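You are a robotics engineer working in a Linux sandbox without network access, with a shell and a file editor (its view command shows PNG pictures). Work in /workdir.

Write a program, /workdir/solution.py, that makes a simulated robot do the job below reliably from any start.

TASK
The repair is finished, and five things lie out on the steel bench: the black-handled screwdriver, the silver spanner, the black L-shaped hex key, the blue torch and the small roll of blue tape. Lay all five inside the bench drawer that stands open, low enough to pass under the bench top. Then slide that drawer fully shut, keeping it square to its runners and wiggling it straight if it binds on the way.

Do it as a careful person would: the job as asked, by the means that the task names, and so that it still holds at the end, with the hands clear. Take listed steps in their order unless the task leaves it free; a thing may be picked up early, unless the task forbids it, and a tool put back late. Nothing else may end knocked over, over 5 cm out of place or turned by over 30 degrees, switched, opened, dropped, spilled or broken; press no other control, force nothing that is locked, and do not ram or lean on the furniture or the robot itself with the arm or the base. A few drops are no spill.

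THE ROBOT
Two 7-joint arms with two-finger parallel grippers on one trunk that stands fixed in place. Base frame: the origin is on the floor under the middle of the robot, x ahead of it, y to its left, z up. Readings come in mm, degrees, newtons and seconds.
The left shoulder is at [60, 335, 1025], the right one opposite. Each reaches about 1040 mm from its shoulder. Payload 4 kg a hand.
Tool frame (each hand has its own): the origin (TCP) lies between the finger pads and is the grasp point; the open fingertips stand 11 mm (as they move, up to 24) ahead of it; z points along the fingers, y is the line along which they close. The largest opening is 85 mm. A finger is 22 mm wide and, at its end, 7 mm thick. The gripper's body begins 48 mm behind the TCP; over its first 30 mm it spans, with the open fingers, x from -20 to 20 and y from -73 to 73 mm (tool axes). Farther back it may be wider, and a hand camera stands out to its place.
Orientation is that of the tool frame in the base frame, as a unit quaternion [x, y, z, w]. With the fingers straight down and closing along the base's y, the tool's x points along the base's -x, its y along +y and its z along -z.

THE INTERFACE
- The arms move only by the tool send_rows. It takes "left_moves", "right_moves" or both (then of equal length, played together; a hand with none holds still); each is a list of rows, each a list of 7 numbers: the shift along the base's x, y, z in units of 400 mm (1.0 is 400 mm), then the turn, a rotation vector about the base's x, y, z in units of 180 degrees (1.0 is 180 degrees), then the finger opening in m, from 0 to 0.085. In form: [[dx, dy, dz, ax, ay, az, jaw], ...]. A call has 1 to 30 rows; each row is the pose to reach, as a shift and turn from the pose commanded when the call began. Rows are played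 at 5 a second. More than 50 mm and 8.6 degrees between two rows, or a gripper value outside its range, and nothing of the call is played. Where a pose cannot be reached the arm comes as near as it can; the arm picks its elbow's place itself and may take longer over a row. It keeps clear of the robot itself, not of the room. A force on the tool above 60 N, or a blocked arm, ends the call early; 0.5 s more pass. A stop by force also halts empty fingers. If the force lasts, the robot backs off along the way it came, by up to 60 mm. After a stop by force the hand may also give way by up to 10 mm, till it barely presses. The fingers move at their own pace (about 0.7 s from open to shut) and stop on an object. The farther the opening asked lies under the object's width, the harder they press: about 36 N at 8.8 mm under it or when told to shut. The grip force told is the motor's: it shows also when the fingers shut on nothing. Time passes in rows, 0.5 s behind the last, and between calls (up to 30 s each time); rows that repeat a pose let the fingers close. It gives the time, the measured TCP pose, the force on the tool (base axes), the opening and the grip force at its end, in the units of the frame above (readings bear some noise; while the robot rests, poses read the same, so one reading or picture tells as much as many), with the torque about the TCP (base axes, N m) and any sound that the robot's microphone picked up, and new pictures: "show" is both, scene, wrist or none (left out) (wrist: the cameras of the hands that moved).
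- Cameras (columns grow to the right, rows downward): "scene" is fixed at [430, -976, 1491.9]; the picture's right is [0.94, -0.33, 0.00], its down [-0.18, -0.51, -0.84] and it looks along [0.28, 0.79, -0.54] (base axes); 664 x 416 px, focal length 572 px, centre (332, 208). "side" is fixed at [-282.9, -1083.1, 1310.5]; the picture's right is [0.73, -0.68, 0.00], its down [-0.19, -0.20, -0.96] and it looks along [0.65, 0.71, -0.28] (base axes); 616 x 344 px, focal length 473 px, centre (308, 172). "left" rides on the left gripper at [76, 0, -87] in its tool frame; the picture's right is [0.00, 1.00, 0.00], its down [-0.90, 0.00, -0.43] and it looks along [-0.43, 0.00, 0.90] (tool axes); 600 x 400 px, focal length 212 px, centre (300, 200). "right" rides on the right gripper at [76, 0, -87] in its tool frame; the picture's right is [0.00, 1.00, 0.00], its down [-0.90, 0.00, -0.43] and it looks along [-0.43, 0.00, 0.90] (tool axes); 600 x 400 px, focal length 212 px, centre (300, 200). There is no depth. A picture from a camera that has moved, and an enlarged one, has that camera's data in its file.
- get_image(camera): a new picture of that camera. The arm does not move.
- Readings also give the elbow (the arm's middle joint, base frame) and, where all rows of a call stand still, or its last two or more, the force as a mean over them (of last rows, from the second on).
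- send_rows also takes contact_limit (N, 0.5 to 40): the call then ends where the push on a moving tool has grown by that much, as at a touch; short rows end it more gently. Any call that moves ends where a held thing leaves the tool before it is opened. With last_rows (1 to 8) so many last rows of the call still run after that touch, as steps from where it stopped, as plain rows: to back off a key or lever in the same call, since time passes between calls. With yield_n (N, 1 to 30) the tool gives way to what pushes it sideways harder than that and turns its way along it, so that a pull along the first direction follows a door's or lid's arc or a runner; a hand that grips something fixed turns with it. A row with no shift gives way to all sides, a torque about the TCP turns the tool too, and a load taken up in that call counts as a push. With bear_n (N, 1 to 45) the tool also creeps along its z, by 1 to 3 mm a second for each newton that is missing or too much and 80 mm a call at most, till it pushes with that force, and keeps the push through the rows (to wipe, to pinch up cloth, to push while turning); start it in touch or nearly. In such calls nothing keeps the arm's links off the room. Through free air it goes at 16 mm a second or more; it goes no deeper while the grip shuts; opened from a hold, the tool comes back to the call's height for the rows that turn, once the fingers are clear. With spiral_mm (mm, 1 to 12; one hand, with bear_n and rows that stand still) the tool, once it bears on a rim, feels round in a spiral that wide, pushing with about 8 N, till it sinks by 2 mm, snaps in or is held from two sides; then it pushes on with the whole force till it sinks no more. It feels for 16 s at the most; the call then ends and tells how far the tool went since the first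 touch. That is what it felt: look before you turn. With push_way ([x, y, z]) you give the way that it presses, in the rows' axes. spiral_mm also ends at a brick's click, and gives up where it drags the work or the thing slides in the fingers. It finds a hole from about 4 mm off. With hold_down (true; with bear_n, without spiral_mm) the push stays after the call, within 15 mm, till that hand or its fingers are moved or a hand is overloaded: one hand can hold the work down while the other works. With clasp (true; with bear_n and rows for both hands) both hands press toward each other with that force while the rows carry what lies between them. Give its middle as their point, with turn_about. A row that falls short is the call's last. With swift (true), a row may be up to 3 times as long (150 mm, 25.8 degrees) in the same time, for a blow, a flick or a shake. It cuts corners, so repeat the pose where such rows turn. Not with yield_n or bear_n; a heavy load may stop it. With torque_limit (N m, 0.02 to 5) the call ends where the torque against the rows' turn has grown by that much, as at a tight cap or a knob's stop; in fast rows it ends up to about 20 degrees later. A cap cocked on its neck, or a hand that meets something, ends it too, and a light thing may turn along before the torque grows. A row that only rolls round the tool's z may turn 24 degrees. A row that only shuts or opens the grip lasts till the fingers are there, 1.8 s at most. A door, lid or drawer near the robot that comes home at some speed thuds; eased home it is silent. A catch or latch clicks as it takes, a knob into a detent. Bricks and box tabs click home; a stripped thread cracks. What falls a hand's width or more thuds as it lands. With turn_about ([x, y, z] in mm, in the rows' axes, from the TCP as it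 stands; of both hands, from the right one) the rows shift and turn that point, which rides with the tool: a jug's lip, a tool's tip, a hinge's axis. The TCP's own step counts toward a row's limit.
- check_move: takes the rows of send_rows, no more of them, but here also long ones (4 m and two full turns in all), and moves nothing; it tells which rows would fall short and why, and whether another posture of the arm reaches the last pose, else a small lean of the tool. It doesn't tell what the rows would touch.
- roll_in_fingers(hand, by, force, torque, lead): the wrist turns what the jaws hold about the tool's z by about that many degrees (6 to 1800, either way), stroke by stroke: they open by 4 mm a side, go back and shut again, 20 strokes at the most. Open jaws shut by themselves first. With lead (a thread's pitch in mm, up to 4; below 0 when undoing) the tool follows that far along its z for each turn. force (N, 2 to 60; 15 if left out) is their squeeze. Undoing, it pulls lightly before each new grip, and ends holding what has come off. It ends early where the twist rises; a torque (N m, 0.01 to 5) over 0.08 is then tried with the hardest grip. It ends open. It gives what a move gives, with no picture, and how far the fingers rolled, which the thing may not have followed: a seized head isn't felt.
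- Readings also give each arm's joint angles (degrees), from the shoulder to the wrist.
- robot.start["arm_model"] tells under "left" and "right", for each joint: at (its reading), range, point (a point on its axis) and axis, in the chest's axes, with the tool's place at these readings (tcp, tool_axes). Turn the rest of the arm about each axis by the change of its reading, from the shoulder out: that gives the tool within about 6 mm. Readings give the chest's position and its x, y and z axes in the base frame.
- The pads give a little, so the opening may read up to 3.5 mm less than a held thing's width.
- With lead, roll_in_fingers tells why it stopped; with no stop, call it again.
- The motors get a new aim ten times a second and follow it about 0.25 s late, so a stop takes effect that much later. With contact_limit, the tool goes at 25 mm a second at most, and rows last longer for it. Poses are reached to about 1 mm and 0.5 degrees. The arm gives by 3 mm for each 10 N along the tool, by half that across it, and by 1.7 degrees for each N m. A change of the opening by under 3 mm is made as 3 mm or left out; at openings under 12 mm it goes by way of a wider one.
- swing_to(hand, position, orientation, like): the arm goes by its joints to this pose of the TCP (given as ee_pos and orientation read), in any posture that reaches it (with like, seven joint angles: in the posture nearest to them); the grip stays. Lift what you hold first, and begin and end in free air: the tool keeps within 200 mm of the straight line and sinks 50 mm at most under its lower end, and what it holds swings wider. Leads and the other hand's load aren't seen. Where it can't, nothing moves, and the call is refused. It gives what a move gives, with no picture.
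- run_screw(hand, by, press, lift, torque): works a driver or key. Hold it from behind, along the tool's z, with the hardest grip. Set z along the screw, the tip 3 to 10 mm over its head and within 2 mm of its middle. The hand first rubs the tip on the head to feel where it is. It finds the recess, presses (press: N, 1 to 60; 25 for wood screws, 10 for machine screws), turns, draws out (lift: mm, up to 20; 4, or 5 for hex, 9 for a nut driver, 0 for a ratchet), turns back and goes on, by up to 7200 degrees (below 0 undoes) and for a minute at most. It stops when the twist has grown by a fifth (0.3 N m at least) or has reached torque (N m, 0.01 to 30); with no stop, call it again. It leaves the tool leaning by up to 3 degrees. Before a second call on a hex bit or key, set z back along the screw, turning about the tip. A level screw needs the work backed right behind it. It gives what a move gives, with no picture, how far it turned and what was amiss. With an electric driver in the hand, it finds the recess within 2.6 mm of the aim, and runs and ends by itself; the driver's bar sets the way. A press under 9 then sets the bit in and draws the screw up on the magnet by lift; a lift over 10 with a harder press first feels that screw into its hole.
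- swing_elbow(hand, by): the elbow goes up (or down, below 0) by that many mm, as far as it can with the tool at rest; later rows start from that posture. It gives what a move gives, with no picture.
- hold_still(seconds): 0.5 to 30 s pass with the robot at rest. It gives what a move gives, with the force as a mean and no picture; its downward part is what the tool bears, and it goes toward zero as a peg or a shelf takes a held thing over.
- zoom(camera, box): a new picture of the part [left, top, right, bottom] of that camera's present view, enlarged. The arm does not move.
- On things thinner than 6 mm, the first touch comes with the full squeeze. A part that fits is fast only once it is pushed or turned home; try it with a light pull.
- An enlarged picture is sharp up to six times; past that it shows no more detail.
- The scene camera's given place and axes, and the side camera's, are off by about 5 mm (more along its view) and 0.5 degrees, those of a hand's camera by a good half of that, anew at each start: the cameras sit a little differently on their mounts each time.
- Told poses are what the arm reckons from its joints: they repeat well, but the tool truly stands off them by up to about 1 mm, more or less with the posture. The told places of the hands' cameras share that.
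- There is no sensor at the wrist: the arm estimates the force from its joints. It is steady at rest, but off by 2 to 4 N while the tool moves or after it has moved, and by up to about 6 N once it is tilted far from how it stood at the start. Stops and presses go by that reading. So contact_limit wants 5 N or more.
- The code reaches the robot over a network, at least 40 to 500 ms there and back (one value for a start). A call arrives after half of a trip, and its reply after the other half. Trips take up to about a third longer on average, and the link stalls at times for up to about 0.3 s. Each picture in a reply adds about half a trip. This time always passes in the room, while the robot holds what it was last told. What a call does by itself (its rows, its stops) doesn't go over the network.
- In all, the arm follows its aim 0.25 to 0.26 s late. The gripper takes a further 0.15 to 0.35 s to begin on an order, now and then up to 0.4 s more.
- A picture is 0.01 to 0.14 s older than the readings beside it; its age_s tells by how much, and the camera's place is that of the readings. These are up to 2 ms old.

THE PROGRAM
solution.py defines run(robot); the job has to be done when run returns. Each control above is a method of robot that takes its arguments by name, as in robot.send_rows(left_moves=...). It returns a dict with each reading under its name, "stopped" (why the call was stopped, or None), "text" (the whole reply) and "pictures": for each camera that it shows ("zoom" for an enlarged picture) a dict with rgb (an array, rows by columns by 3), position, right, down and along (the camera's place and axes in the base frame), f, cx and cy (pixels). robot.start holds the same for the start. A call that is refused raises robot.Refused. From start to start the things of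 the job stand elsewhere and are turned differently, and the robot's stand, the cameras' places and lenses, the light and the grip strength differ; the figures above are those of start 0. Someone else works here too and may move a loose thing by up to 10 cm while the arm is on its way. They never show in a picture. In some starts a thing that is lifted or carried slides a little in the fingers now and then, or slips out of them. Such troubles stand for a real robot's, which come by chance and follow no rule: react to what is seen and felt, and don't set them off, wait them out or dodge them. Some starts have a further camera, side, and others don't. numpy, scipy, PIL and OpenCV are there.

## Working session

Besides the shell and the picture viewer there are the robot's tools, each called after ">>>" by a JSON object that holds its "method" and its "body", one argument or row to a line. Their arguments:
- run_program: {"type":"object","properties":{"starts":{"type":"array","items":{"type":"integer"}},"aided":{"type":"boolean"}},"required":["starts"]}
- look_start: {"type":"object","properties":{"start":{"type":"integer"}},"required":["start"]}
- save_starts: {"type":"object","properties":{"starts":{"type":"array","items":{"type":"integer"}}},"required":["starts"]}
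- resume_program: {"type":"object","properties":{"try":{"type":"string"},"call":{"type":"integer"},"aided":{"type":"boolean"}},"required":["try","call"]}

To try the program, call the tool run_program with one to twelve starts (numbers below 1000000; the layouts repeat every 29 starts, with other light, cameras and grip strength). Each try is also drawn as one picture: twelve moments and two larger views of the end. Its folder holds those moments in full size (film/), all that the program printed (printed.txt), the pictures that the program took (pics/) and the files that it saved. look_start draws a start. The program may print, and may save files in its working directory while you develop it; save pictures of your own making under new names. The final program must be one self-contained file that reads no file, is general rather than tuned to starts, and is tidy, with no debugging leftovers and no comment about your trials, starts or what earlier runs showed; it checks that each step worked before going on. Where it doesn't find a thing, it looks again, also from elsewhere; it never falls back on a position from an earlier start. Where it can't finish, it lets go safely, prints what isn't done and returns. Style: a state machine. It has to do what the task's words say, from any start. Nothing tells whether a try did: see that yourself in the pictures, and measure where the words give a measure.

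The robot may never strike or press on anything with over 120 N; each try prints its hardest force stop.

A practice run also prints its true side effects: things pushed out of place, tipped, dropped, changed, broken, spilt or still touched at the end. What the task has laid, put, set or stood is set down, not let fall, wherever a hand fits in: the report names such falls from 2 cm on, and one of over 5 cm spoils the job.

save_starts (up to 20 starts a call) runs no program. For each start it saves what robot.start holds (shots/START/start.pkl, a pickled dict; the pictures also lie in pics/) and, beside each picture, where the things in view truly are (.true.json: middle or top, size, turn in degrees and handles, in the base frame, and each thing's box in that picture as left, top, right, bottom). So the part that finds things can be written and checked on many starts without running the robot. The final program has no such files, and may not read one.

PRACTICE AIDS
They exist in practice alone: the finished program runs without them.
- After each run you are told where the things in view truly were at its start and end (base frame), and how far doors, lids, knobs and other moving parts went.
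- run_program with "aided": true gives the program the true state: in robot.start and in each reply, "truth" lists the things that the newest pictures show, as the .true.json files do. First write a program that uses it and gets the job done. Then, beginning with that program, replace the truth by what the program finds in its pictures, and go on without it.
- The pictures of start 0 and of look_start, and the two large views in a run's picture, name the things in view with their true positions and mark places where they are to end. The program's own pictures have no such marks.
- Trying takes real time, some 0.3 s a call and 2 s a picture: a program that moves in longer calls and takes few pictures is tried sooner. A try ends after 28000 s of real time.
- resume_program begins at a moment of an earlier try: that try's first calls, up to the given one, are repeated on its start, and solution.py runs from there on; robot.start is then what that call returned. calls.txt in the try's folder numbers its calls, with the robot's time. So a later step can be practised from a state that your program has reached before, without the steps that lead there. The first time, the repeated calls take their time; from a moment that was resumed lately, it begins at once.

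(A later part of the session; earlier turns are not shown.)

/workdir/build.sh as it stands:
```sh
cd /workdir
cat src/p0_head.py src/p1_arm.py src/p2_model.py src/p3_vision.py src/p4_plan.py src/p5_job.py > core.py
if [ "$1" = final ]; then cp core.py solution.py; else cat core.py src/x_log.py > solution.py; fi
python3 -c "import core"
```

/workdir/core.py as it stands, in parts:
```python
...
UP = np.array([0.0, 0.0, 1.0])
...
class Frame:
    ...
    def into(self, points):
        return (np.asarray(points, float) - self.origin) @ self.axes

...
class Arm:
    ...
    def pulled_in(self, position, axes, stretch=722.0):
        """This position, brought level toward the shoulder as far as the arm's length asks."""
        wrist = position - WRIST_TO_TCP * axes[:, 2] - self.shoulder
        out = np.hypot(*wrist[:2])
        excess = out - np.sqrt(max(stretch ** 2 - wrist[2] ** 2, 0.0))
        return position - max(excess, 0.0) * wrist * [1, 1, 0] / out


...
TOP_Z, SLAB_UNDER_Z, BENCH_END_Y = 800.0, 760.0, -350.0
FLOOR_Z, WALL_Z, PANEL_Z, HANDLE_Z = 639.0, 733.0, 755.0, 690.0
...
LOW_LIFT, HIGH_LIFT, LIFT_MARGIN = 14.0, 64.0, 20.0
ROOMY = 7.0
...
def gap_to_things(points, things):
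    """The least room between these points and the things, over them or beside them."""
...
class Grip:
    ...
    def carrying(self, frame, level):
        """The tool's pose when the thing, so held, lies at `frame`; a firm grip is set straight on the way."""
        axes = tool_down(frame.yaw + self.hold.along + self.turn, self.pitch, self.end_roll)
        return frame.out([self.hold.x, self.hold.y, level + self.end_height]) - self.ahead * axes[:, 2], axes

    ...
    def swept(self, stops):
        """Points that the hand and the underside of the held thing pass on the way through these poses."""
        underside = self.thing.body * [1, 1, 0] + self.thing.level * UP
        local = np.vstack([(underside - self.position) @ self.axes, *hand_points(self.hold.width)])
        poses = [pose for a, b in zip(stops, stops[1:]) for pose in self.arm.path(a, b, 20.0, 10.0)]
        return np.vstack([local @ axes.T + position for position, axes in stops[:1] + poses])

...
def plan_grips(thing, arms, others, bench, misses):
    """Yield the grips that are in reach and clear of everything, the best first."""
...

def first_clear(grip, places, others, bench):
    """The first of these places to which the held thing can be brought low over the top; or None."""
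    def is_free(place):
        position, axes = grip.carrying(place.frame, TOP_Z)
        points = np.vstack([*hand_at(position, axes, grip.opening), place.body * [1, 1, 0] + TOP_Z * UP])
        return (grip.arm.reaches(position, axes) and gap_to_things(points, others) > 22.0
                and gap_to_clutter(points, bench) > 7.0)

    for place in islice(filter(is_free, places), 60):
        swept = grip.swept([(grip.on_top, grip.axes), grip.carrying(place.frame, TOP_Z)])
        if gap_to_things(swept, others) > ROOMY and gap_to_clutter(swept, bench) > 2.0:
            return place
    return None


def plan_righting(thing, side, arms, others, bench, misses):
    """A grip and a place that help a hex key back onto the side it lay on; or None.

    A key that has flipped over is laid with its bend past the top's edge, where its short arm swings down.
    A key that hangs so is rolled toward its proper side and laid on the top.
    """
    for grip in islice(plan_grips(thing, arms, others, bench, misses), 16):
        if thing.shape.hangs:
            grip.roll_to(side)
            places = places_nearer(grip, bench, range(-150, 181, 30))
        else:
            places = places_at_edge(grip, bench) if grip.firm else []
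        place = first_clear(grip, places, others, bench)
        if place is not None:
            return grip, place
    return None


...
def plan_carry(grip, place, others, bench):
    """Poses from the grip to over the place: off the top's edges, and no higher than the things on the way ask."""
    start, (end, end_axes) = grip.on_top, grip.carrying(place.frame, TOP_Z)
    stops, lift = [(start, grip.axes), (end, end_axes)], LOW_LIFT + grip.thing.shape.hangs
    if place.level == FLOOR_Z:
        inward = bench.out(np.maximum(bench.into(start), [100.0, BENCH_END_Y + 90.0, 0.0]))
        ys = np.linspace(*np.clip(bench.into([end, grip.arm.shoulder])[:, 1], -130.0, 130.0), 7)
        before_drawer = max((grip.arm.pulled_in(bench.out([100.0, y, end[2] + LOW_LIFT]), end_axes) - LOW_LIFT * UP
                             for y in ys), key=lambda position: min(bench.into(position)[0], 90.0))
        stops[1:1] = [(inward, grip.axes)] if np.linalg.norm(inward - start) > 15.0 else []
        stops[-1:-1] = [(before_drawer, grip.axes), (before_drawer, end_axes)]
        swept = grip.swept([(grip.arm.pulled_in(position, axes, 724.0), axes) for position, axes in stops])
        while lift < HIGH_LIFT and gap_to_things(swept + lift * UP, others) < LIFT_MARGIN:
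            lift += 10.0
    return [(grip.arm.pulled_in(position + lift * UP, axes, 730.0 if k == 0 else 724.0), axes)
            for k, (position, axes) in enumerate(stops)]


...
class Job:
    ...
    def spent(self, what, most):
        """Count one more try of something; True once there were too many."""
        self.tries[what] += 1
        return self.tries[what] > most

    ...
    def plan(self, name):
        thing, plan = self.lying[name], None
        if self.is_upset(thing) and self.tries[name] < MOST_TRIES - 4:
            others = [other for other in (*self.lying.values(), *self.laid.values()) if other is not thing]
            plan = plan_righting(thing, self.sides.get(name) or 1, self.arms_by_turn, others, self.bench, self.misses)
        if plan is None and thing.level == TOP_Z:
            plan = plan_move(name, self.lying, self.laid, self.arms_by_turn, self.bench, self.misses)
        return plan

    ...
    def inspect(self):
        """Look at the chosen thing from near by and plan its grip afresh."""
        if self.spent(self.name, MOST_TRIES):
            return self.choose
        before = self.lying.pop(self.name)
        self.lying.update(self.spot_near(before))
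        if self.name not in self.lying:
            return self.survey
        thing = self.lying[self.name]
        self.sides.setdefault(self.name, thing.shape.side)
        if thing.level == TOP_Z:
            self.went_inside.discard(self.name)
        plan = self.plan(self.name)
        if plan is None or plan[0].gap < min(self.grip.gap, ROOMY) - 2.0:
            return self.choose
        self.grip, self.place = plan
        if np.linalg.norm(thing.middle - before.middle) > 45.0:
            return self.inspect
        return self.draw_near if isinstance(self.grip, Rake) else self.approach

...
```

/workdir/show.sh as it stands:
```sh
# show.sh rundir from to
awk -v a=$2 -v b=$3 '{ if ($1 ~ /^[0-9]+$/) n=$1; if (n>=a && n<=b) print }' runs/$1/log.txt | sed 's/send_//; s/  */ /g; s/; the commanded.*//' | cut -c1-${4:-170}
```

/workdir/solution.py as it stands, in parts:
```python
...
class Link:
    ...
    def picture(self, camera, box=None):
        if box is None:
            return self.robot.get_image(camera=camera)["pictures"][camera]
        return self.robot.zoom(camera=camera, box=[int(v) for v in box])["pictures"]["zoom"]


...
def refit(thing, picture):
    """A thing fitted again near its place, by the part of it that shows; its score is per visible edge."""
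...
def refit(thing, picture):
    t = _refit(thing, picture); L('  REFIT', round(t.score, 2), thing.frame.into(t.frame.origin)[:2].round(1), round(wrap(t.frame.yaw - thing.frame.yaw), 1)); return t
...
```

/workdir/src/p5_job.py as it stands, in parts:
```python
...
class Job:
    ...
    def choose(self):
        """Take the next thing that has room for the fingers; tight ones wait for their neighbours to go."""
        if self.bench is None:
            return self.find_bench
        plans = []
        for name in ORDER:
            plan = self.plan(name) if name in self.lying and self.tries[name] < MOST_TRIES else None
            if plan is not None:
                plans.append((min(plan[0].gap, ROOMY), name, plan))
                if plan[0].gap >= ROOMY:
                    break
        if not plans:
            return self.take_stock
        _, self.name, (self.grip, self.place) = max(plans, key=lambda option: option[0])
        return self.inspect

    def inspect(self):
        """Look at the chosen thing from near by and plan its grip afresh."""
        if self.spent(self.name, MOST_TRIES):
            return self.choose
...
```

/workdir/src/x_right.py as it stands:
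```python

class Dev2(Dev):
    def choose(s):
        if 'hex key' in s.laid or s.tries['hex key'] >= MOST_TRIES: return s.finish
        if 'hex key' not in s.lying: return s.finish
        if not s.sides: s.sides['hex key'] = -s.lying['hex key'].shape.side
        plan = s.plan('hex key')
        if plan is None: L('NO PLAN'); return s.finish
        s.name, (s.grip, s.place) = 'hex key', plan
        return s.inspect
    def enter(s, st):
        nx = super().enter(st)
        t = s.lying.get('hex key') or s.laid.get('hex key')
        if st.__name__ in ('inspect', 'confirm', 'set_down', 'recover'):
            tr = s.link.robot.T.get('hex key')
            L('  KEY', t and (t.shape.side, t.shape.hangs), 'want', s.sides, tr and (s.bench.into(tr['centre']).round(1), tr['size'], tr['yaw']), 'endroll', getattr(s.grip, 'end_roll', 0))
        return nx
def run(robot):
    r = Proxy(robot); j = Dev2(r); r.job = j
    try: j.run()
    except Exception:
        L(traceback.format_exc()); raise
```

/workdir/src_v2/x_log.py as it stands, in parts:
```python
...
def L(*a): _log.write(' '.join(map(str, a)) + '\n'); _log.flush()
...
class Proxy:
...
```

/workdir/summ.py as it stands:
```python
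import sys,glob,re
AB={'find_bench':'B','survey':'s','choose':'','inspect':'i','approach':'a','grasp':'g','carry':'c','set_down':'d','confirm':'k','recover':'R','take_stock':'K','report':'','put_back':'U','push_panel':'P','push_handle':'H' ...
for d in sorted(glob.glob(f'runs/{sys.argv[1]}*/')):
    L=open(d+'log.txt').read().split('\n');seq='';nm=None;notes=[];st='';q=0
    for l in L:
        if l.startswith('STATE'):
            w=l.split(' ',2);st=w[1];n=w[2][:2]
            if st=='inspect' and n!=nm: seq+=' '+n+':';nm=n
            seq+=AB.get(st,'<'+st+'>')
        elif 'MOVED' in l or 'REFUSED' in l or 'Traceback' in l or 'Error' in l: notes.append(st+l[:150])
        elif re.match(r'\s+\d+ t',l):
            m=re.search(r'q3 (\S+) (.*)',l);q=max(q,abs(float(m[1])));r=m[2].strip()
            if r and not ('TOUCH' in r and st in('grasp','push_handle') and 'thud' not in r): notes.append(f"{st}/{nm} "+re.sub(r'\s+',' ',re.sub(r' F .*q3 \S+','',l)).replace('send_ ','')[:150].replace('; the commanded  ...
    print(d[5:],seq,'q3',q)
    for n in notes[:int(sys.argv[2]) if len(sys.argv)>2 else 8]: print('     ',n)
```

```bash
cd /workdir && sh show.sh 033_start3 14 60 200 | grep -v "^ [0-9]* t.*rows" | head -70; echo ------; sh show.sh 033_start28 14 80 200 | head -100
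```

```text
 14 get_image
 15 t50 r 13 [ 70.6 -537.2 1074. ] w 85.2 F [-0.7, 2.7, -0.9] q3 -15.5 
 16 t54 r 12 [-207.6 -705.5 1044.5] w 85.2 F [0.6, 0.2, -0.3] q3 -6.0 
 17 t57 l 13 [ 96.2 601. 1075.5] w 85.2 F [0.5, 1.1, -0.1] q3 -10.6 
 18 t61 l 12 [ 198.5 237. 1104.7] w 85.2 F [0.9, 0.3, -1.6] q3 -14.8 
 19 get_image
 20 t68 l 13 [ 119.9 29.6 1036.7] w 85.2 F [0.6, -0.2, -0.8] q3 -1.2 
 21 get_image
 SEEN to 0.88 [382. 39.] [ 8. -4.] | ta 0.91 [170. 278.] [-1. -0.] | sc 0.88 [191. 33.] [ 5. -3.] | he 0.94 [ 275. -207.] [6. 3.] | sp 0.62 [ 43. -33.] [-3. -1.]
 CPU 8.2
STATE choose 
STATE inspect hex key
 22 t76 l 16 [ 127.3 524.9 1040.7] w 85.2 F [0.4, 0.3, -1.2] q3 -2.1 
 23 t80 l 16 [-200.1 798.3 1044.6] w 85.2 F [-0.1, 0.4, -1.0] q3 1.7 
 24 t83 r 13 [ 95.8 -561.2 990.8] w 85.2 F [0.6, 1.1, -1.8] q3 -21.4 
 25 t86 r 12 [ 260.4 -233.8 942.1] w 85.2 F [0.5, 0.0, -0.6] q3 -30.3 
 26 get_image
 SEEN to 0.88 [382. 39.] [ 8. -4.] | ta 0.91 [170. 278.] [-1. -0.] | sc 0.88 [191. 33.] [ 5. -3.] | sp 0.62 [ 43. -33.] [-3. -1.] | he 0.95 [ 275. -211.] [3. 1.]
 GRIP right hold 8.0 turn 180.0 pitch 0 roll 0 open 30.0 firm True gap 99 pos [ 257.8 -211.1 824.3] place [-59. 138. 642.] -90
 KEY (1, 0.0) want {'hex key': -1} (array([ 274.6, -213.6, 803. ]), [95.0, 36.0, 6.0], -117.0) endroll 0.0
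STATE approach hex key
 27 t90 r 2 [ 257.3 -211.3 904.2] w 85.2 F [0.6, 1.0, 0.0] q3 -29.6 
 28 t91 r 3 [ 258. -210.9 869.5] w 85.2 F [-0.3, 0.4, -1.7] q3 -29.1 
 29 get_image
 REFIT 0.95 [ 0. -0.3] 0.3
STATE grasp hex key
 30 t94 r 3 [ 258. -211. 869.6] w 30.1 F [-0.3, 0.3, -1.6] q3 -29.1 
 31 t96 r 8 6.0 [ 257.9 -211.2 831.8] w 30.1 F [0.6, 0.5, -0.6] q3 -30.8 
 32 t98 r 7 6.0 [ 257.9 -211. 823.5] w 30.4 F [-1.0, 0.1, 3.6] q3 -30.6 
 33 t100 r 3 [ 258.4 -210.1 824.1] w 7.1 F [-1.5, -0.1, 4.1] q3 -30.7 
STATE carry hex key
 34 t103 r 6 [ 257.2 -211.6 875. ] w 7.1 F [0.9, 1.0, -1.9] q3 -30.9 
 35 t106 r 12 [179.1 -41.3 876.8] w 7.1 F [-0.3, 0.4, -1.6] q3 -29.7 
 36 t109 r 12 [ 99.2 130.6 877.9] w 7.1 F [0.1, 1.3, -0.9] q3 -29.5 
 37 t111 r 5 [101.3 129.2 878.5] w 7.1 F [0.1, 0.6, -1.3] q3 -34.0 
 38 t114 r 11 [-75.4 130.3 878.4] w 7.1 F [0.0, -0.9, -0.7] q3 -36.4 
STATE set_down hex key
 39 t118 r 14 8.0 [-74.9 130.2 808.7] w 7.1 F [0.4, 0.8, -2.1] q3 -33.1 
 40 t121 r 14 8.0 [-75.1 129.9 740.7] w 7.1 F [0.0, 0.3, -1.8] q3 -30.4 
 41 t125 r 14 8.0 [-73.7 130.3 671.5] w 7.1 F [0.1, 0.7, -1.9] q3 -26.1 
 42 t127 r 6 8.0 [-74.6 130. 663.4] w 7.1 F [0.4, -0.4, 0.2] q3 -25.7 
 43 t129 r 3 [-74.6 130.1 663.3] w 16.7 F [0.4, -0.3, 0.1] q3 -25.7 
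 44 t130 r 4 [-75.2 130.2 703.6] w 16.7 F [-0.2, 0.5, -1.3] q3 -27.8 
 45 t132 r 6 [-74.8 130.1 905.4] w 16.7 F [-0.2, 0.5, -1.9] q3 -38.3 
 KEY (1, 0.0) want {'hex key': -1} (array([-60.7, 134. , 642. ]), [95.0, 36.0, 6.0], -90.0) endroll 0.0
STATE confirm hex key
 46 t134 r 5 [-110. -10.5 986.1] w 85.2 F [-0.6, 0.1, -2.3] q3 -45.3 
 47 get_image
 SEEN to 0.88 [382. 39.] [ 8. -4.] | ta 0.91 [170. 278.] [-1. -0.] | sc 0.88 [191. 33.] [ 5. -3.] | sp 0.62 [ 43. -33.] [-3. -1.] | he* 0.93 [-62. 138.] [4. 1.]
 KEY (1, 0.0) want {'hex key': -1} (array([-60.7, 134. , 642. ]), [95.0, 36.0, 6.0], -90.0) endroll 0.0
STATE choose hex key
STATE finish hex key
 48 t139 r 13 [ 22.7 -368.2 1015.2] w 85.2 F [0.3, 0.7, -0.9] q3 -20.0 
 49 t143 r 13 [-207. -704.5 1044.7] w 85.2 F [-0.2, 1.0, -1.8] q3 6.4 
STATE report hex key
------
 14 t47 r 6 [ 75.6 -191. 941.5] w 85.2 F [0.2, -2.4, -1.9] q3 -16.9 
 15 get_image
 SEEN to 0.87 [ 298. -248.] [ 0. -3.] | ta 0.66 [ 99. 168.] [ 3. -6.] | sc 0.53 [ 55. 368.] [-3. 3.] | sp 0.52 [220. -44.] [-6. 1.] | he 0.92 [ 104. -205.] [-1. -0.]
 GRIP right hold 8.0 turn 0.0 pitch 0 roll 0 open 30.0 firm True gap 99 pos [ 103.6 -221.6 824.3] place [ 28. -120. 803.] -180
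 KEY (1, 0.0) want {'hex key': -1} (array([ 102.8, -204.6, 803. ]), [95.0, 36.0, 6.0], -29.0) endroll 0.0
STATE approach hex key
 16 t51 r 2 [ 103.6 -222.8 905.5] w 85.2 F [-1.3, -0.6, -1.0] q3 -15.6 
 17 t52 r 3 [ 104. -221.8 868.8] w 85.2 F [0.8, -0.7, -1.3] q3 -14.9 
 18 get_image
 REFIT 0.91 [-2.3 0.4] 0.0
STATE grasp hex key
 19 t55 r 3 [ 104. -221.8 869.1] w 30.0 F [0.7, -0.7, -1.3] q3 -14.9 
 20 t58 r 8 6.0 [ 104.2 -221.4 832. ] w 30.0 F [-0.5, 0.0, 1.6] q3 -13.9 
 21 t60 r 7 6.0 [ 103. -221. 823.3] w 30.0 F [-0.1, -1.3, 6.9] q3 -13.4 
 22 t62 r 3 [ 103.8 -220.8 824. ] w 7.6 F [0.1, 0.2, 6.7] q3 -13.3 
STATE carry hex key
 23 t63 r 2 [ 102.7 -222.3 834.9] w 7.6 F [1.0, -1.0, -2.0] q3 -15.0 
 24 t68 r 18 [ 60.4 -161.8 836.7] w 7.6 F [-0.1, -2.6, -1.7] q3 -42.6 
 25 t72 r 17 [ 20.6 -104.6 838.1] w 7.6 F [1.7, -3.0, 0.6] q3 -66.0 
STATE set_down hex key
 26 t74 r 8 8.0 [ 19.7 -105.6 824.5] w 7.6 F [0.0, -2.1, 0.0] q3 -64.6 
 27 t76 r 3 [ 19.8 -105.6 824.7] w 16.8 F [0.1, -2.3, 0.3] q3 -64.6 
 28 t78 r 5 [ 19.4 -105.9 864.4] w 16.8 F [1.0, 0.0, -1.6] q3 -67.6 
 29 t80 r 2 [ 19.7 -105.9 905. ] w 16.8 F [-0.5, -1.2, -0.5] q3 -70.3 
 KEY (1, 0.0) want {'hex key': -1} (array([ 27.8, -112.6, 790. ]), [95.0, 36.0, 6.0], 178.0) endroll 0.0
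STATE inspect hex key
 30 t83 r 14 [ 10.4 -105.4 923. ] w 85.2 F [0.1, -1.2, -0.3] q3 -46.5 
 31 t87 r 14 [ 1.5 -105.7 941.4] w 85.2 F [1.0, -0.5, -1.3] q3 -20.0 
 32 get_image
 SEEN to 0.87 [ 298. -248.] [ 0. -3.] | ta 0.66 [ 99. 168.] [ 3. -6.] | sc 0.53 [ 55. 368.] [-3. 3.] | sp 0.52 [220. -44.] [-6. 1.] | he 0.95 [ 30. -109.] [ 1. -5.]
 GRIP right hold 0.0 turn 180.0 pitch 0 roll 0 open 30.0 firm False gap 99 pos [ 29.5 -109. 824.3] place [ 90. -110. 803.] 178
 KEY (0, 30.0) want {'hex key': -1} (array([ 28.8, -103.6, 790. ]), [95.0, 36.0, 6.0], 178.0) endroll 50.0
STATE approach hex key
 33 t90 r 4 [ 30. -109. 905.5] w 85.2 F [-0.5, 0.2, 0.5] q3 -25.0 
 34 t92 r 3 [ 28.8 -109.3 869. ] w 85.2 F [0.8, -1.6, -2.4] q3 -24.9 
 35 get_image
 REFIT 0.95 [0.7 0.3] -0.2
STATE grasp hex key
 36 t94 r 3 [ 28.9 -109.4 869.2] w 29.5 F [0.8, -1.6, -2.3] q3 -24.9 
 37 t97 r 8 6.0 [ 29.9 -108.7 832. ] w 29.5 F [-0.8, -0.4, -0.3] q3 -23.0 
 38 t99 r 7 6.0 [ 29.4 -108.9 823.4] w 29.5 F [-3.0, -2.0, 1.1] q3 -22.2 row 7 (right hand): TOUCH 
 39 t101 r 3 [ 29.9 -108.9 823.9] w 6.0 F [-1.5, -0.6, 2.2] q3 -22.2 
STATE carry hex key
 40 t104 r 5 [ 29.6 -109.1 866.6] w 6.0 F [0.3, -0.6, -0.6] q3 -23.7 
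 41 t107 r 9 [ 89.5 -126.4 874.1] w 6.0 F [0.1, -0.1, -0.3] q3 -56.0 
STATE set_down hex key
 42 t109 r 8 8.0 [ 89.5 -126.6 837.5] w 6.0 F [2.9, -0.8, -1.0] q3 -54.1 
 43 t111 r 5 8.0 [ 89.8 -126.6 833.4] w 6.5 F [4.5, -1.6, 5.5] q3 -54.0 
 44 t113 r 3 [ 89.7 -126.5 833.6] w 16.8 F [3.6, 0.0, -0.7] q3 -54.0 
 45 t115 r 4 [ 88.1 -156.6 855.8] w 16.8 F [0.2, -0.3, -0.6] q3 -54.6 
 46 t116 r 2 [ 88.4 -157.1 904.9] w 16.8 F [0.5, -2.2, -0.8] q3 -56.6 
 KEY (0, 30.0) want {'hex key': -1} (array([ 91.8, -88.6, 803. ]), [95.0, 36.0, 6.0], 179.0) endroll 50.0
STATE inspect hex key
 47 t119 r 7 [ 88.4 -157.1 904.9] w 85.2 F [0.6, -0.5, -1.5] q3 -27.4 
 48 t120 r 2 [ 60.1 -108.5 941.4] w 85.2 F [2.0, 0.6, 0.4] q3 -29.5 
 49 get_image
 SEEN to 0.87 [ 298. -248.] [ 0. -3.] | ta 0.66 [ 99. 168.] [ 3. -6.] | sc 0.53 [ 55. 368.] [-3. 3.] | sp 0.52 [220. -44.] [-6. 1.] | he 0.93 [ 90. -87.] [-2. 1.]
 GRIP right hold 8.0 turn 180.0 pitch 0 roll 0 open 30.0 firm True gap 99 pos [ 81.8 -102. 824.3] place [-89. 138. 642.] -90
 KEY (-1, 0.0) want {'hex key': -1} (array([ 91.8, -88.6, 803. ]), [95.0, 36.0, 6.0], 179.0) endroll 0.0
STATE approach hex key
 50 t123 r 2 [ 81.9 -101.8 904.6] w 85.2 F [-0.6, -0.9, -1.2] q3 -28.0 
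 51 t125 r 3 [ 81.9 -102.5 868.9] w 85.2 F [-0.4, -2.2, 0.5] q3 -26.9 
 52 get_image
 REFIT 0.93 [2.6 0. ] -0.1
STATE grasp hex key
 53 t127 r 3 [ 81.8 -102.7 869.2] w 30.4 F [-0.3, -2.3, 0.5] q3 -26.9 
 54 t130 r 8 6.0 [ 81.8 -102. 832.3] w 30.4 F [-0.8, -1.1, -0.2] q3 -25.0 
 55 t132 r 7 6.0 [ 80.8 -102.1 823.4] w 30.4 F [0.4, -1.8, 2.0] q3 -24.6 row 7 (right hand): TOUCH 
 56 t134 r 3 [ 81.1 -101.7 824.3] w 7.6 F [0.0, -1.4, 2.3] q3 -24.6 
STATE carry hex key
 57 t136 r 5 [ 82.1 -102. 868. ] w 7.6 F [-0.5, -0.3, -1.8] q3 -25.8 
 58 t137 r 2 [ 99.8 -102.1 867.5] w 7.6 F [-2.5, -0.6, -1.1] q3 -25.7 
 59 t142 r 15 [ 99.6 129.4 868.4] w 7.6 F [-1.1, -1.0, 0.7] q3 -22.5 
 60 t146 r 16 [100.1 130.3 868.4] w 7.6 F [1.6, -1.3, -1.2] q3 -39.4 
 61 t149 r 11 [-73.3 129.9 867.7] w 7.6 F [0.9, -1.6, -0.6] q3 -41.7 
STATE set_down hex key
 62 t154 r 20 8.0 [-74.4 130.3 769.8] w 7.6 F [-0.1, 0.0, -0.1] q3 -37.0 
 63 t158 r 20 8.0 [-74.1 129.8 671.3] w 7.6 F [0.5, -2.1, 1.0] q3 -31.3 
 64 t160 r 5 8.0 [-73.3 130.4 663.5] w 7.6 F [0.2, -0.5, 0.4] q3 -31.2 
 65 t162 r 3 [-73.5 130.3 663.5] w 16.8 F [-0.1, -0.2, 0.0] q3 -31.2 
 66 t164 r 4 [-73.9 129.9 703.4] w 16.8 F [0.4, -0.2, -0.2] q3 -33.4 
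 67 t166 r 6 [-73.7 130. 905.8] w 16.8 F [0.3, -0.1, 0.0] q3 -44.1 
 KEY (-1, 0.0) want {'hex key': -1} (array([-87.3, 139.4, 642. ]), [95.0, 36.0, 6.0], -90.0) endroll 0.0
STATE confirm hex key
 68 t169 r 5 [-109. -10. 986.7] w 85.2 F [0.6, 0.8, -1.1] q3 -53.5 
 69 get_image
 SEEN to 0.87 [ 298. -248.] [ 0. -3.] | ta 0.66 [ 99. 168.] [ 3. -6.] | sc 0.53 [ 55. 368.] [-3. 3.] | sp 0.52 [220. -44.] [-6. 1.] | he* 0.94 [-87. 142.] [ 3. -0.]
 KEY (-1, 0.0) want {'hex key': -1} (array([-87.3, 139.4, 642. ]), [95.0, 36.0, 6.0], -90.0) endroll 0.0
STATE choose hex key
STATE finish hex key
 70 t174 r 13 [ 17.5 -381.9 1016.2] w 85.2 F [-0.1, 0.1, -1.6] q3 -27.9 
 71 t177 r 12 [-207.8 -701.3 1044.9] w 85.2 F [0.3, -1.2, -0.4] q3 -2.4 
STATE report hex key
```

```bash
cd /workdir && python3 - <<'E'
import re
p='src/p4_plan.py'; s=open(p).read()
s=s.replace('''def first_clear(grip, places, others, bench):
    """The first of these places to which the held thing can be brought low over the top; or None."""''','''def first_clear(grip, places, others, bench, lift=0.0):
    """The first of these places to which the held thing can be brought, at most `lift` over the top; or None."""''')
s=s.replace('''        swept = grip.swept([(grip.on_top, grip.axes), grip.carrying(place.frame, TOP_Z)])
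        if gap''','''        swept = grip.swept([(grip.on_top, grip.axes), grip.carrying(place.frame, TOP_Z)]) + lift * UP
        if gap''')
s=s.replace('''    for grip in islice(plan_grips(thing, arms, others, bench, misses), 16):
        if thing.shape.hangs:''','''    if thing.level < TOP_Z and bench.into(thing.body)[:, 0].max() > -6.0:
        return None
    for lift, grip in product((0.0, HIGH_LIFT), islice(plan_grips(thing, arms, others, bench, misses), 8)):
        if thing.shape.hangs:''')
s=s.replace('''        place = first_clear(grip, places, others, bench)
        if place is not None:
            return grip, place''','''        place = first_clear(grip, places, others, bench, lift)
        if place is not None:
            return grip, place''')
s=s.replace('''    stops, lift = [(start, grip.axes), (end, end_axes)], LOW_LIFT + grip.thing.shape.hangs
''','''    stops, lift = [(start, grip.axes), (end, end_axes)], LOW_LIFT + grip.thing.shape.hangs
    margin = LIFT_MARGIN if place.level == FLOOR_Z else ROOMY
''')
s=s.replace('''        swept = grip.swept([(grip.arm.pulled_in(position, axes, 724.0), axes) for position, axes in stops])
        while lift < HIGH_LIFT and gap_to_things(swept + lift * UP, others) < LIFT_MARGIN:
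            lift += 10.0
''','''    swept = grip.swept([(grip.arm.pulled_in(position, axes, 724.0), axes) for position, axes in stops])
    while lift < HIGH_LIFT and gap_to_things(swept + lift * UP, others) < margin:
        lift += 10.0
''')
open(p,'w').write(s)
p='src/p5_job.py'; s=open(p).read()
s=s.replace('''        self.sides.setdefault(self.name, thing.shape.side)
''','''        if thing.shape.side:
            self.sides.setdefault(self.name, thing.shape.side)
''')
s=s.replace("self.sides.get(name) or 1,","self.sides.get(name, 1),")
open(p,'w').write(s)
E
cat > src/x_right2.py <<'E'

class Dev3(Dev2):
    def choose(s):
        if not s.sides and 'hex key' in s.lying: s.sides['hex key'] = s.lying['hex key'].shape.side
        if 'hex key' in s.laid and not s.spent('once', 1):
            s.sides['hex key'] *= -1
            s.lying['hex key'] = s.laid.pop('hex key')
        return super().choose()
def run(robot):
    r = Proxy(robot); j = Dev3(r); r.job = j
    try: j.run()
    except Exception:
        L(traceback.format_exc()); raise
E
sh build.sh; cat core.py src/x_log.py src/x_right.py src/x_right2.py > solution.py
```

```text
(no output)
```

>>> {"method": "run_program", "body": {
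  "starts": [3,17,9,12],
  "aided": true
}}

```text
start 3: the program ran to its end; ended at 259 s after 104 calls; force stops 0; side effects: tool hex key tipped; picture: runs/034_start3/film.png
truly, at the start (base frame, mm): hex key middle [734.0, -258.0, 803.0], turned -117.0 degrees; inside of the right bench drawer top [470.0, -48.0, 639.0], turned -90.0 degrees; cross screwdriver middle [655.0, -14.0, 815.0], turned 11.0 degrees; spanner middle [502.0, -82.0, 804.0], turned 77.0 degrees; insulating tape middle [627.0, 233.0, 809.0], turned -41.0 degrees; torch middle [836.0, -13.0, 822.0], turned -95.0 degrees; right bench drawer middle [368.0, -48.0, 673.0], slid to 260.0 (shut 0.0, open 340.0)
truly, at the end (base frame, mm): hex key middle [369.0, 87.0, 642.0], turned -89.0 degrees; inside of the right bench drawer top [470.0, -48.0, 639.0], turned -90.0 degrees; cross screwdriver middle [655.0, -14.0, 815.0], turned 11.0 degrees; spanner middle [502.0, -82.0, 804.0], turned 77.0 degrees; insulating tape middle [627.0, 233.0, 809.0], turned -41.0 degrees; torch middle [836.0, -13.0, 822.0], turned -95.0 degrees; right bench drawer middle [368.0, -48.0, 673.0], slid to 260.0 (shut 0.0, open 340.0)
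truly, parts that move: right bench drawer slides from 0 (shut) to 340 (open) mm: 260 at the start, 260 to 260 on the way, 260 at the end
Not done: the screwdriver is not in the drawer; the spanner is not in the drawer; the tape is not in the drawer; the torch is not in the drawer; the drawer is not shut.

start 17: the program ran to its end; ended at 225 s after 97 calls; force stops 0; side effects: tool hex key tipped; picture: runs/034_start17/film.png
truly, at the start (base frame, mm): hex key middle [753.0, -133.0, 803.0], turned -57.0 degrees; inside of the right bench drawer top [670.0, 52.0, 639.0], turned -90.0 degrees; cross screwdriver middle [885.0, 419.0, 815.0], turned 8.0 degrees; spanner middle [707.0, 21.0, 804.0], turned 50.0 degrees; insulating tape middle [974.0, 234.0, 809.0], turned -139.0 degrees; torch middle [960.0, -95.0, 822.0], turned 53.0 degrees; right bench drawer middle [568.0, 52.0, 673.0], slid to 260.0 (shut 0.0, open 340.0)
truly, at the end (base frame, mm): hex key middle [601.0, -82.0, 642.0], turned 90.0 degrees; inside of the right bench drawer top [670.0, 52.0, 639.0], turned -90.0 degrees; cross screwdriver middle [885.0, 419.0, 815.0], turned 8.0 degrees; spanner middle [707.0, 21.0, 804.0], turned 50.0 degrees; insulating tape middle [974.0, 234.0, 809.0], turned -139.0 degrees; torch middle [960.0, -95.0, 822.0], turned 53.0 degrees; right bench drawer middle [569.0, 52.0, 673.0], slid to 259.5 (shut 0.0, open 340.0)
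truly, parts that move: right bench drawer slides from 0 (shut) to 340 (open) mm: 260 at the start, 259.5 to 260 on the way, 259.5 at the end
Not done: the screwdriver is not in the drawer; the spanner is not in the drawer; the tape is not in the drawer; the torch is not in the drawer; the drawer is not shut.

start 9: the program ran to its end; ended at 249 s after 125 calls; force stops 0; side effects: tool hex key tipped; picture: runs/034_start9/film.png
truly, at the start (base frame, mm): hex key middle [683.0, 349.0, 803.0], turned -10.0 degrees; inside of the right bench drawer top [543.0, 404.0, 639.0], turned -45.0 degrees; cross screwdriver middle [391.0, 747.0, 815.0], turned 116.0 degrees; spanner middle [617.0, 588.0, 804.0], turned 24.0 degrees; insulating tape middle [776.0, 611.0, 809.0], turned -31.0 degrees; torch middle [887.0, 388.0, 822.0], turned 115.0 degrees; right bench drawer middle [471.0, 333.0, 673.0], slid to 260.0 (shut 0.0, open 340.0)
truly, at the end (base frame, mm): hex key middle [593.0, 253.0, 642.0], turned 136.0 degrees; inside of the right bench drawer top [543.0, 405.0, 639.0], turned -45.0 degrees; cross screwdriver middle [391.0, 747.0, 815.0], turned 116.0 degrees; spanner middle [617.0, 588.0, 804.0], turned 24.0 degrees; insulating tape middle [776.0, 611.0, 809.0], turned -31.0 degrees; torch middle [887.0, 388.0, 822.0], turned 115.0 degrees; right bench drawer middle [471.0, 333.0, 673.0], slid to 259.8 (shut 0.0, open 340.0); sponge middle [255.0, 1103.0, 816.0]
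truly, parts that move: right bench drawer slides from 0 (shut) to 340 (open) mm: 260 at the start, 259.8 to 260 on the way, 259.8 at the end
The hex key slipped out of the fingers.
Not done: the screwdriver is not in the drawer; the spanner is not in the drawer; the tape is not in the drawer; the torch is not in the drawer; the drawer is not shut.

start 12: the program ran to its end; ended at 231 s after 96 calls; force stops 0; side effects: tool hex key tipped; picture: runs/034_start12/film.png
truly, at the start (base frame, mm): hex key middle [515.0, -881.0, 803.0], turned -173.0 degrees; inside of the right bench drawer top [546.0, -472.0, 639.0], turned -135.0 degrees; cross screwdriver middle [865.0, -342.0, 815.0], turned 30.0 degrees; spanner middle [663.0, -428.0, 804.0], turned 4.0 degrees; insulating tape middle [844.0, -518.0, 809.0], turned 171.0 degrees; torch middle [829.0, -670.0, 822.0], turned 144.0 degrees; right bench drawer middle [474.0, -400.0, 673.0], slid to 260.0 (shut 0.0, open 340.0)
truly, at the end (base frame, mm): hex key middle [572.0, -306.0, 642.0], turned -135.0 degrees; inside of the right bench drawer top [546.0, -472.0, 639.0], turned -135.0 degrees; cross screwdriver middle [865.0, -342.0, 815.0], turned 30.0 degrees; spanner middle [663.0, -428.0, 804.0], turned 4.0 degrees; insulating tape middle [844.0, -518.0, 809.0], turned 171.0 degrees; torch middle [829.0, -670.0, 822.0], turned 144.0 degrees; right bench drawer middle [474.0, -401.0, 673.0], slid to 259.9 (shut 0.0, open 340.0)
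truly, parts that move: right bench drawer slides from 0 (shut) to 340 (open) mm: 260 at the start, 259.9 to 260 on the way, 259.9 at the end
Not done: the screwdriver is not in the drawer; the spanner is not in the drawer; the tape is not in the drawer; the torch is not in the drawer; the drawer is not shut.
```

```bash
cd /workdir && python3 summ.py 034 6; grep -h "KEY\|GRIP" runs/034_start9/log.txt | cut -c1-190
```

```text
034_start12/ Bs he:iagcdkiagcdiagcdiagcdkF q3 69.7
034_start17/ Bs he:iagcdkiagcdiagcdiagcdkF q3 41.6
034_start3/ Bs he:iagcdkiagcdiagcdiagcdkF q3 46.0
034_start9/ Bs he:iagcdkiaiaiagcdiagcdiagcRsiagcdkF q3 67.6
      carry/he  98 t198 l 1 [ 100.5 -120.5 838.6] w 0.0 row 1 (left hand): the held thing left the tool 
  GRIP left hold 8.0 turn 0.0 pitch 0 roll 0 open 30.0 firm True gap 99 pos [  59.4 -149.7  824.3] place [ -60. -138.  642.] -90
  KEY (1, 0.0) want {'hex key': 1} (array([  68.5, -142.3,  803. ]), [95.0, 36.0, 6.0], -10.0) endroll 0.0
  KEY (1, 0.0) want {'hex key': 1} (array([ -60.2, -146.9,  642. ]), [95.0, 36.0, 6.0], -46.0) endroll 0.0
  KEY (1, 0.0) want {'hex key': 1} (array([ -60.2, -146.9,  642. ]), [95.0, 36.0, 6.0], -46.0) endroll 0.0
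  GRIP left hold 8.0 turn 0.0 pitch 0 roll 0 open 30.0 firm True gap 7 pos [ -75.7 -158.2  663.3] place [  28. -160.  803.] -180
  KEY (1, 0.0) want {'hex key': -1} (array([ -60.2, -146.9,  642. ]), [95.0, 36.0, 6.0], -46.0) endroll 0.0
  GRIP left hold 8.0 turn 0.0 pitch 0 roll 0 open 30.0 firm True gap 8 pos [ -75.9 -158.3  663.3] place [  28. -160.  803.] -180
  KEY (1, 0.0) want {'hex key': -1} (array([ -60.2, -146.9,  642. ]), [95.0, 36.0, 6.0], -46.0) endroll 0.0
  GRIP left hold 8.0 turn 0.0 pitch 0 roll 0 open 30.0 firm True gap 8 pos [ -75.9 -157.9  663.3] place [  28. -160.  803.] -180
  KEY (1, 0.0) want {'hex key': -1} (array([ -60.2, -146.9,  642. ]), [95.0, 36.0, 6.0], -46.0) endroll 0.0
  KEY (1, 0.0) want {'hex key': -1} (array([  33.1, -151.9,  790. ]), [95.0, 36.0, 6.0], -137.0) endroll 0.0
  GRIP left hold 0.0 turn 180.0 pitch 0 roll 0 open 30.0 firm False gap 99 pos [  36.  -140.8  824.3] place [  90. -130.  803.] 148
  KEY (0, 30.0) want {'hex key': -1} (array([  32.4, -151.2,  790. ]), [95.0, 36.0, 6.0], -137.0) endroll 50.0
  KEY (0, 30.0) want {'hex key': -1} (array([  97.8, -113.6,  803. ]), [95.0, 36.0, 6.0], -165.0) endroll 50.0
  GRIP left hold 8.0 turn 180.0 pitch 0 roll 0 open 30.0 firm True gap 99 pos [  78.2 -117.7  824.3] place [ -60. -138.  642.] 90
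  KEY (-1, 0.0) want {'hex key': -1} (array([  97.8, -113.6,  803. ]), [95.0, 36.0, 6.0], -165.0) endroll 0.0
  KEY (-1, 0.0) want {'hex key': -1} (array([ 124.7, -106.8,  803. ]), [95.0, 36.0, 6.0], -167.0) endroll 0.0
  GRIP left hold 8.0 turn 180.0 pitch 0 roll 0 open 30.0 firm True gap 99 pos [ 105.9 -107.9  824.3] place [ -60. -138.  642.] 90
  KEY (-1, 0.0) want {'hex key': -1} (array([ 124.7, -106.8,  803. ]), [95.0, 36.0, 6.0], -167.0) endroll 0.0
  KEY (-1, 0.0) want {'hex key': -1} (array([ -63. , -145.4,  642. ]), [95.0, 36.0, 6.0], 136.0) endroll 0.0
  KEY (-1, 0.0) want {'hex key': -1} (array([ -63. , -145.4,  642. ]), [95.0, 36.0, 6.0], 136.0) endroll 0.0
```

```bash
cd /workdir && sh show.sh 034_start9 30 62 170 | grep -v "SEEN\|KEY\|GRIP"
```

```text
 30 t69 l 3 [ -75.2 -146.4 666.3] w 16.8 F [-1.5, 0.2, -1.2] q3 -15.1 
 31 t70 l 4 [ -75.7 -145.7 703. ] w 16.8 F [-0.2, -0.3, -1.2] q3 -16.4 
 32 t72 l 6 [ -75.1 -146.1 904.5] w 16.8 F [0.0, -0.3, -1.5] q3 -22.3 
STATE confirm hex key
 33 t75 l 6 [-110. 10.4 987.1] w 84.8 F [0.0, 0.3, -0.4] q3 -25.4 
 34 get_image
STATE choose hex key
STATE inspect hex key
 35 t79 l 12 [-110.3 0.2 986.3] w 84.8 F [2.0, -0.2, -1.7] q3 -7.9 
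 36 t82 l 12 [-109.6 -9.8 987.1] w 84.8 F [1.2, -0.4, -2.0] q3 6.7 
 37 get_image
STATE approach hex key
 38 t86 l 13 [-87.8 -85.5 944. ] w 84.8 F [0.2, -0.5, 0.0] q3 -14.1 
 39 t88 l 12 [ -76.1 -158.1 905. ] w 84.8 F [-1.2, 0.4, -1.2] q3 -33.8 
 40 t90 l 3 [ -75.1 -157.5 869.7] w 84.8 F [-0.5, 0.7, -1.9] q3 -32.4 
 41 get_image
 REFIT 0.45 [-0.7 3. ] 0.4
STATE inspect hex key
 42 t91 l 2 [ -75.3 -157.9 905.1] w 84.8 F [-0.8, -0.8, -1.9] q3 -33.3 
 43 t94 l 13 [-88.8 -79.3 947.5] w 84.8 F [-0.5, 2.1, -0.8] q3 -11.2 
 44 t97 l 12 [-109.8 -9.9 986.1] w 84.8 F [0.8, -0.3, -3.0] q3 7.3 
 45 get_image
STATE approach hex key
 46 t101 l 13 [-87.8 -85. 944.2] w 84.8 F [-0.7, 1.0, -0.3] q3 -13.6 
 47 t104 l 12 [ -76.4 -158.2 904.7] w 84.8 F [0.0, -0.4, 0.1] q3 -33.3 
 48 t105 l 3 [ -75.9 -158.7 868.8] w 84.8 F [0.1, 0.1, -2.0] q3 -31.9 
 49 get_image
 REFIT 0.41 [-1.2 3.4] -0.1
STATE inspect hex key
 50 t106 l 2 [ -75.6 -159. 906. ] w 84.8 F [1.5, -0.3, -1.1] q3 -32.8 
 51 t109 l 13 [-89.1 -79.5 947.7] w 84.8 F [-0.2, 0.1, -1.2] q3 -11.3 
 52 t112 l 12 [-110. -9.2 985.9] w 84.8 F [0.4, -0.2, -1.2] q3 7.3 
 53 get_image
STATE approach hex key
 54 t116 l 13 [-87.7 -85.2 944. ] w 84.8 F [-0.1, 0.4, -1.0] q3 -13.9 
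 55 t119 l 12 [ -76.1 -157.8 904.4] w 84.8 F [0.7, 0.6, -2.7] q3 -33.6 
 56 t120 l 3 [ -75.9 -157.4 869. ] w 84.8 F [-0.4, 0.8, -1.9] q3 -32.3 
 57 get_image
 REFIT 0.52 [-1.1 3.4] -0.1
STATE grasp hex key
 58 t122 l 3 [ -76.1 -157.4 869.9] w 30.0 F [-0.1, 0.2, -1.4] q3 -32.3 
 59 t127 l 20 6.0 [ -75.9 -158.1 770.6] w 29.6 F [0.7, 1.1, 0.6] q3 -29.0 
 60 t131 l 20 6.0 [ -76.4 -158. 670.7] w 29.6 F [0.1, -0.8, 0.1] q3 -23.6 
 61 t133 l 7 6.0 [ -75.2 -158. 663.1] w 30.0 F [-2.5, 2.0, 3.8] q3 -23.1 
 62 t136 l 3 [ -75.7 -159. 663.7] w 7.6 F [-1.1, 0.4, 5.2] q3 -23.0 
STATE carry hex key
```

```bash
cd /workdir && python3 - <<'E'
p='src/p5_job.py'; s=open(p).read()
s=s.replace('''            return self.inspect
        seen = refit(grip.thing, self.link.picture(self.arm.name))
''','''            return self.inspect
        if grip.thing.level < TOP_Z:
            return self.grasp
        seen = refit(grip.thing, self.link.picture(self.arm.name))
''')
open(p,'w').write(s)
E
sh build.sh; cp -r src src_v3; tail -5 solution.py
```

```text
def run(robot):
    r = Proxy(robot); j = Dev(r); r.job = j
    try: j.run()
    except Exception:
        L(traceback.format_exc()); raise
```

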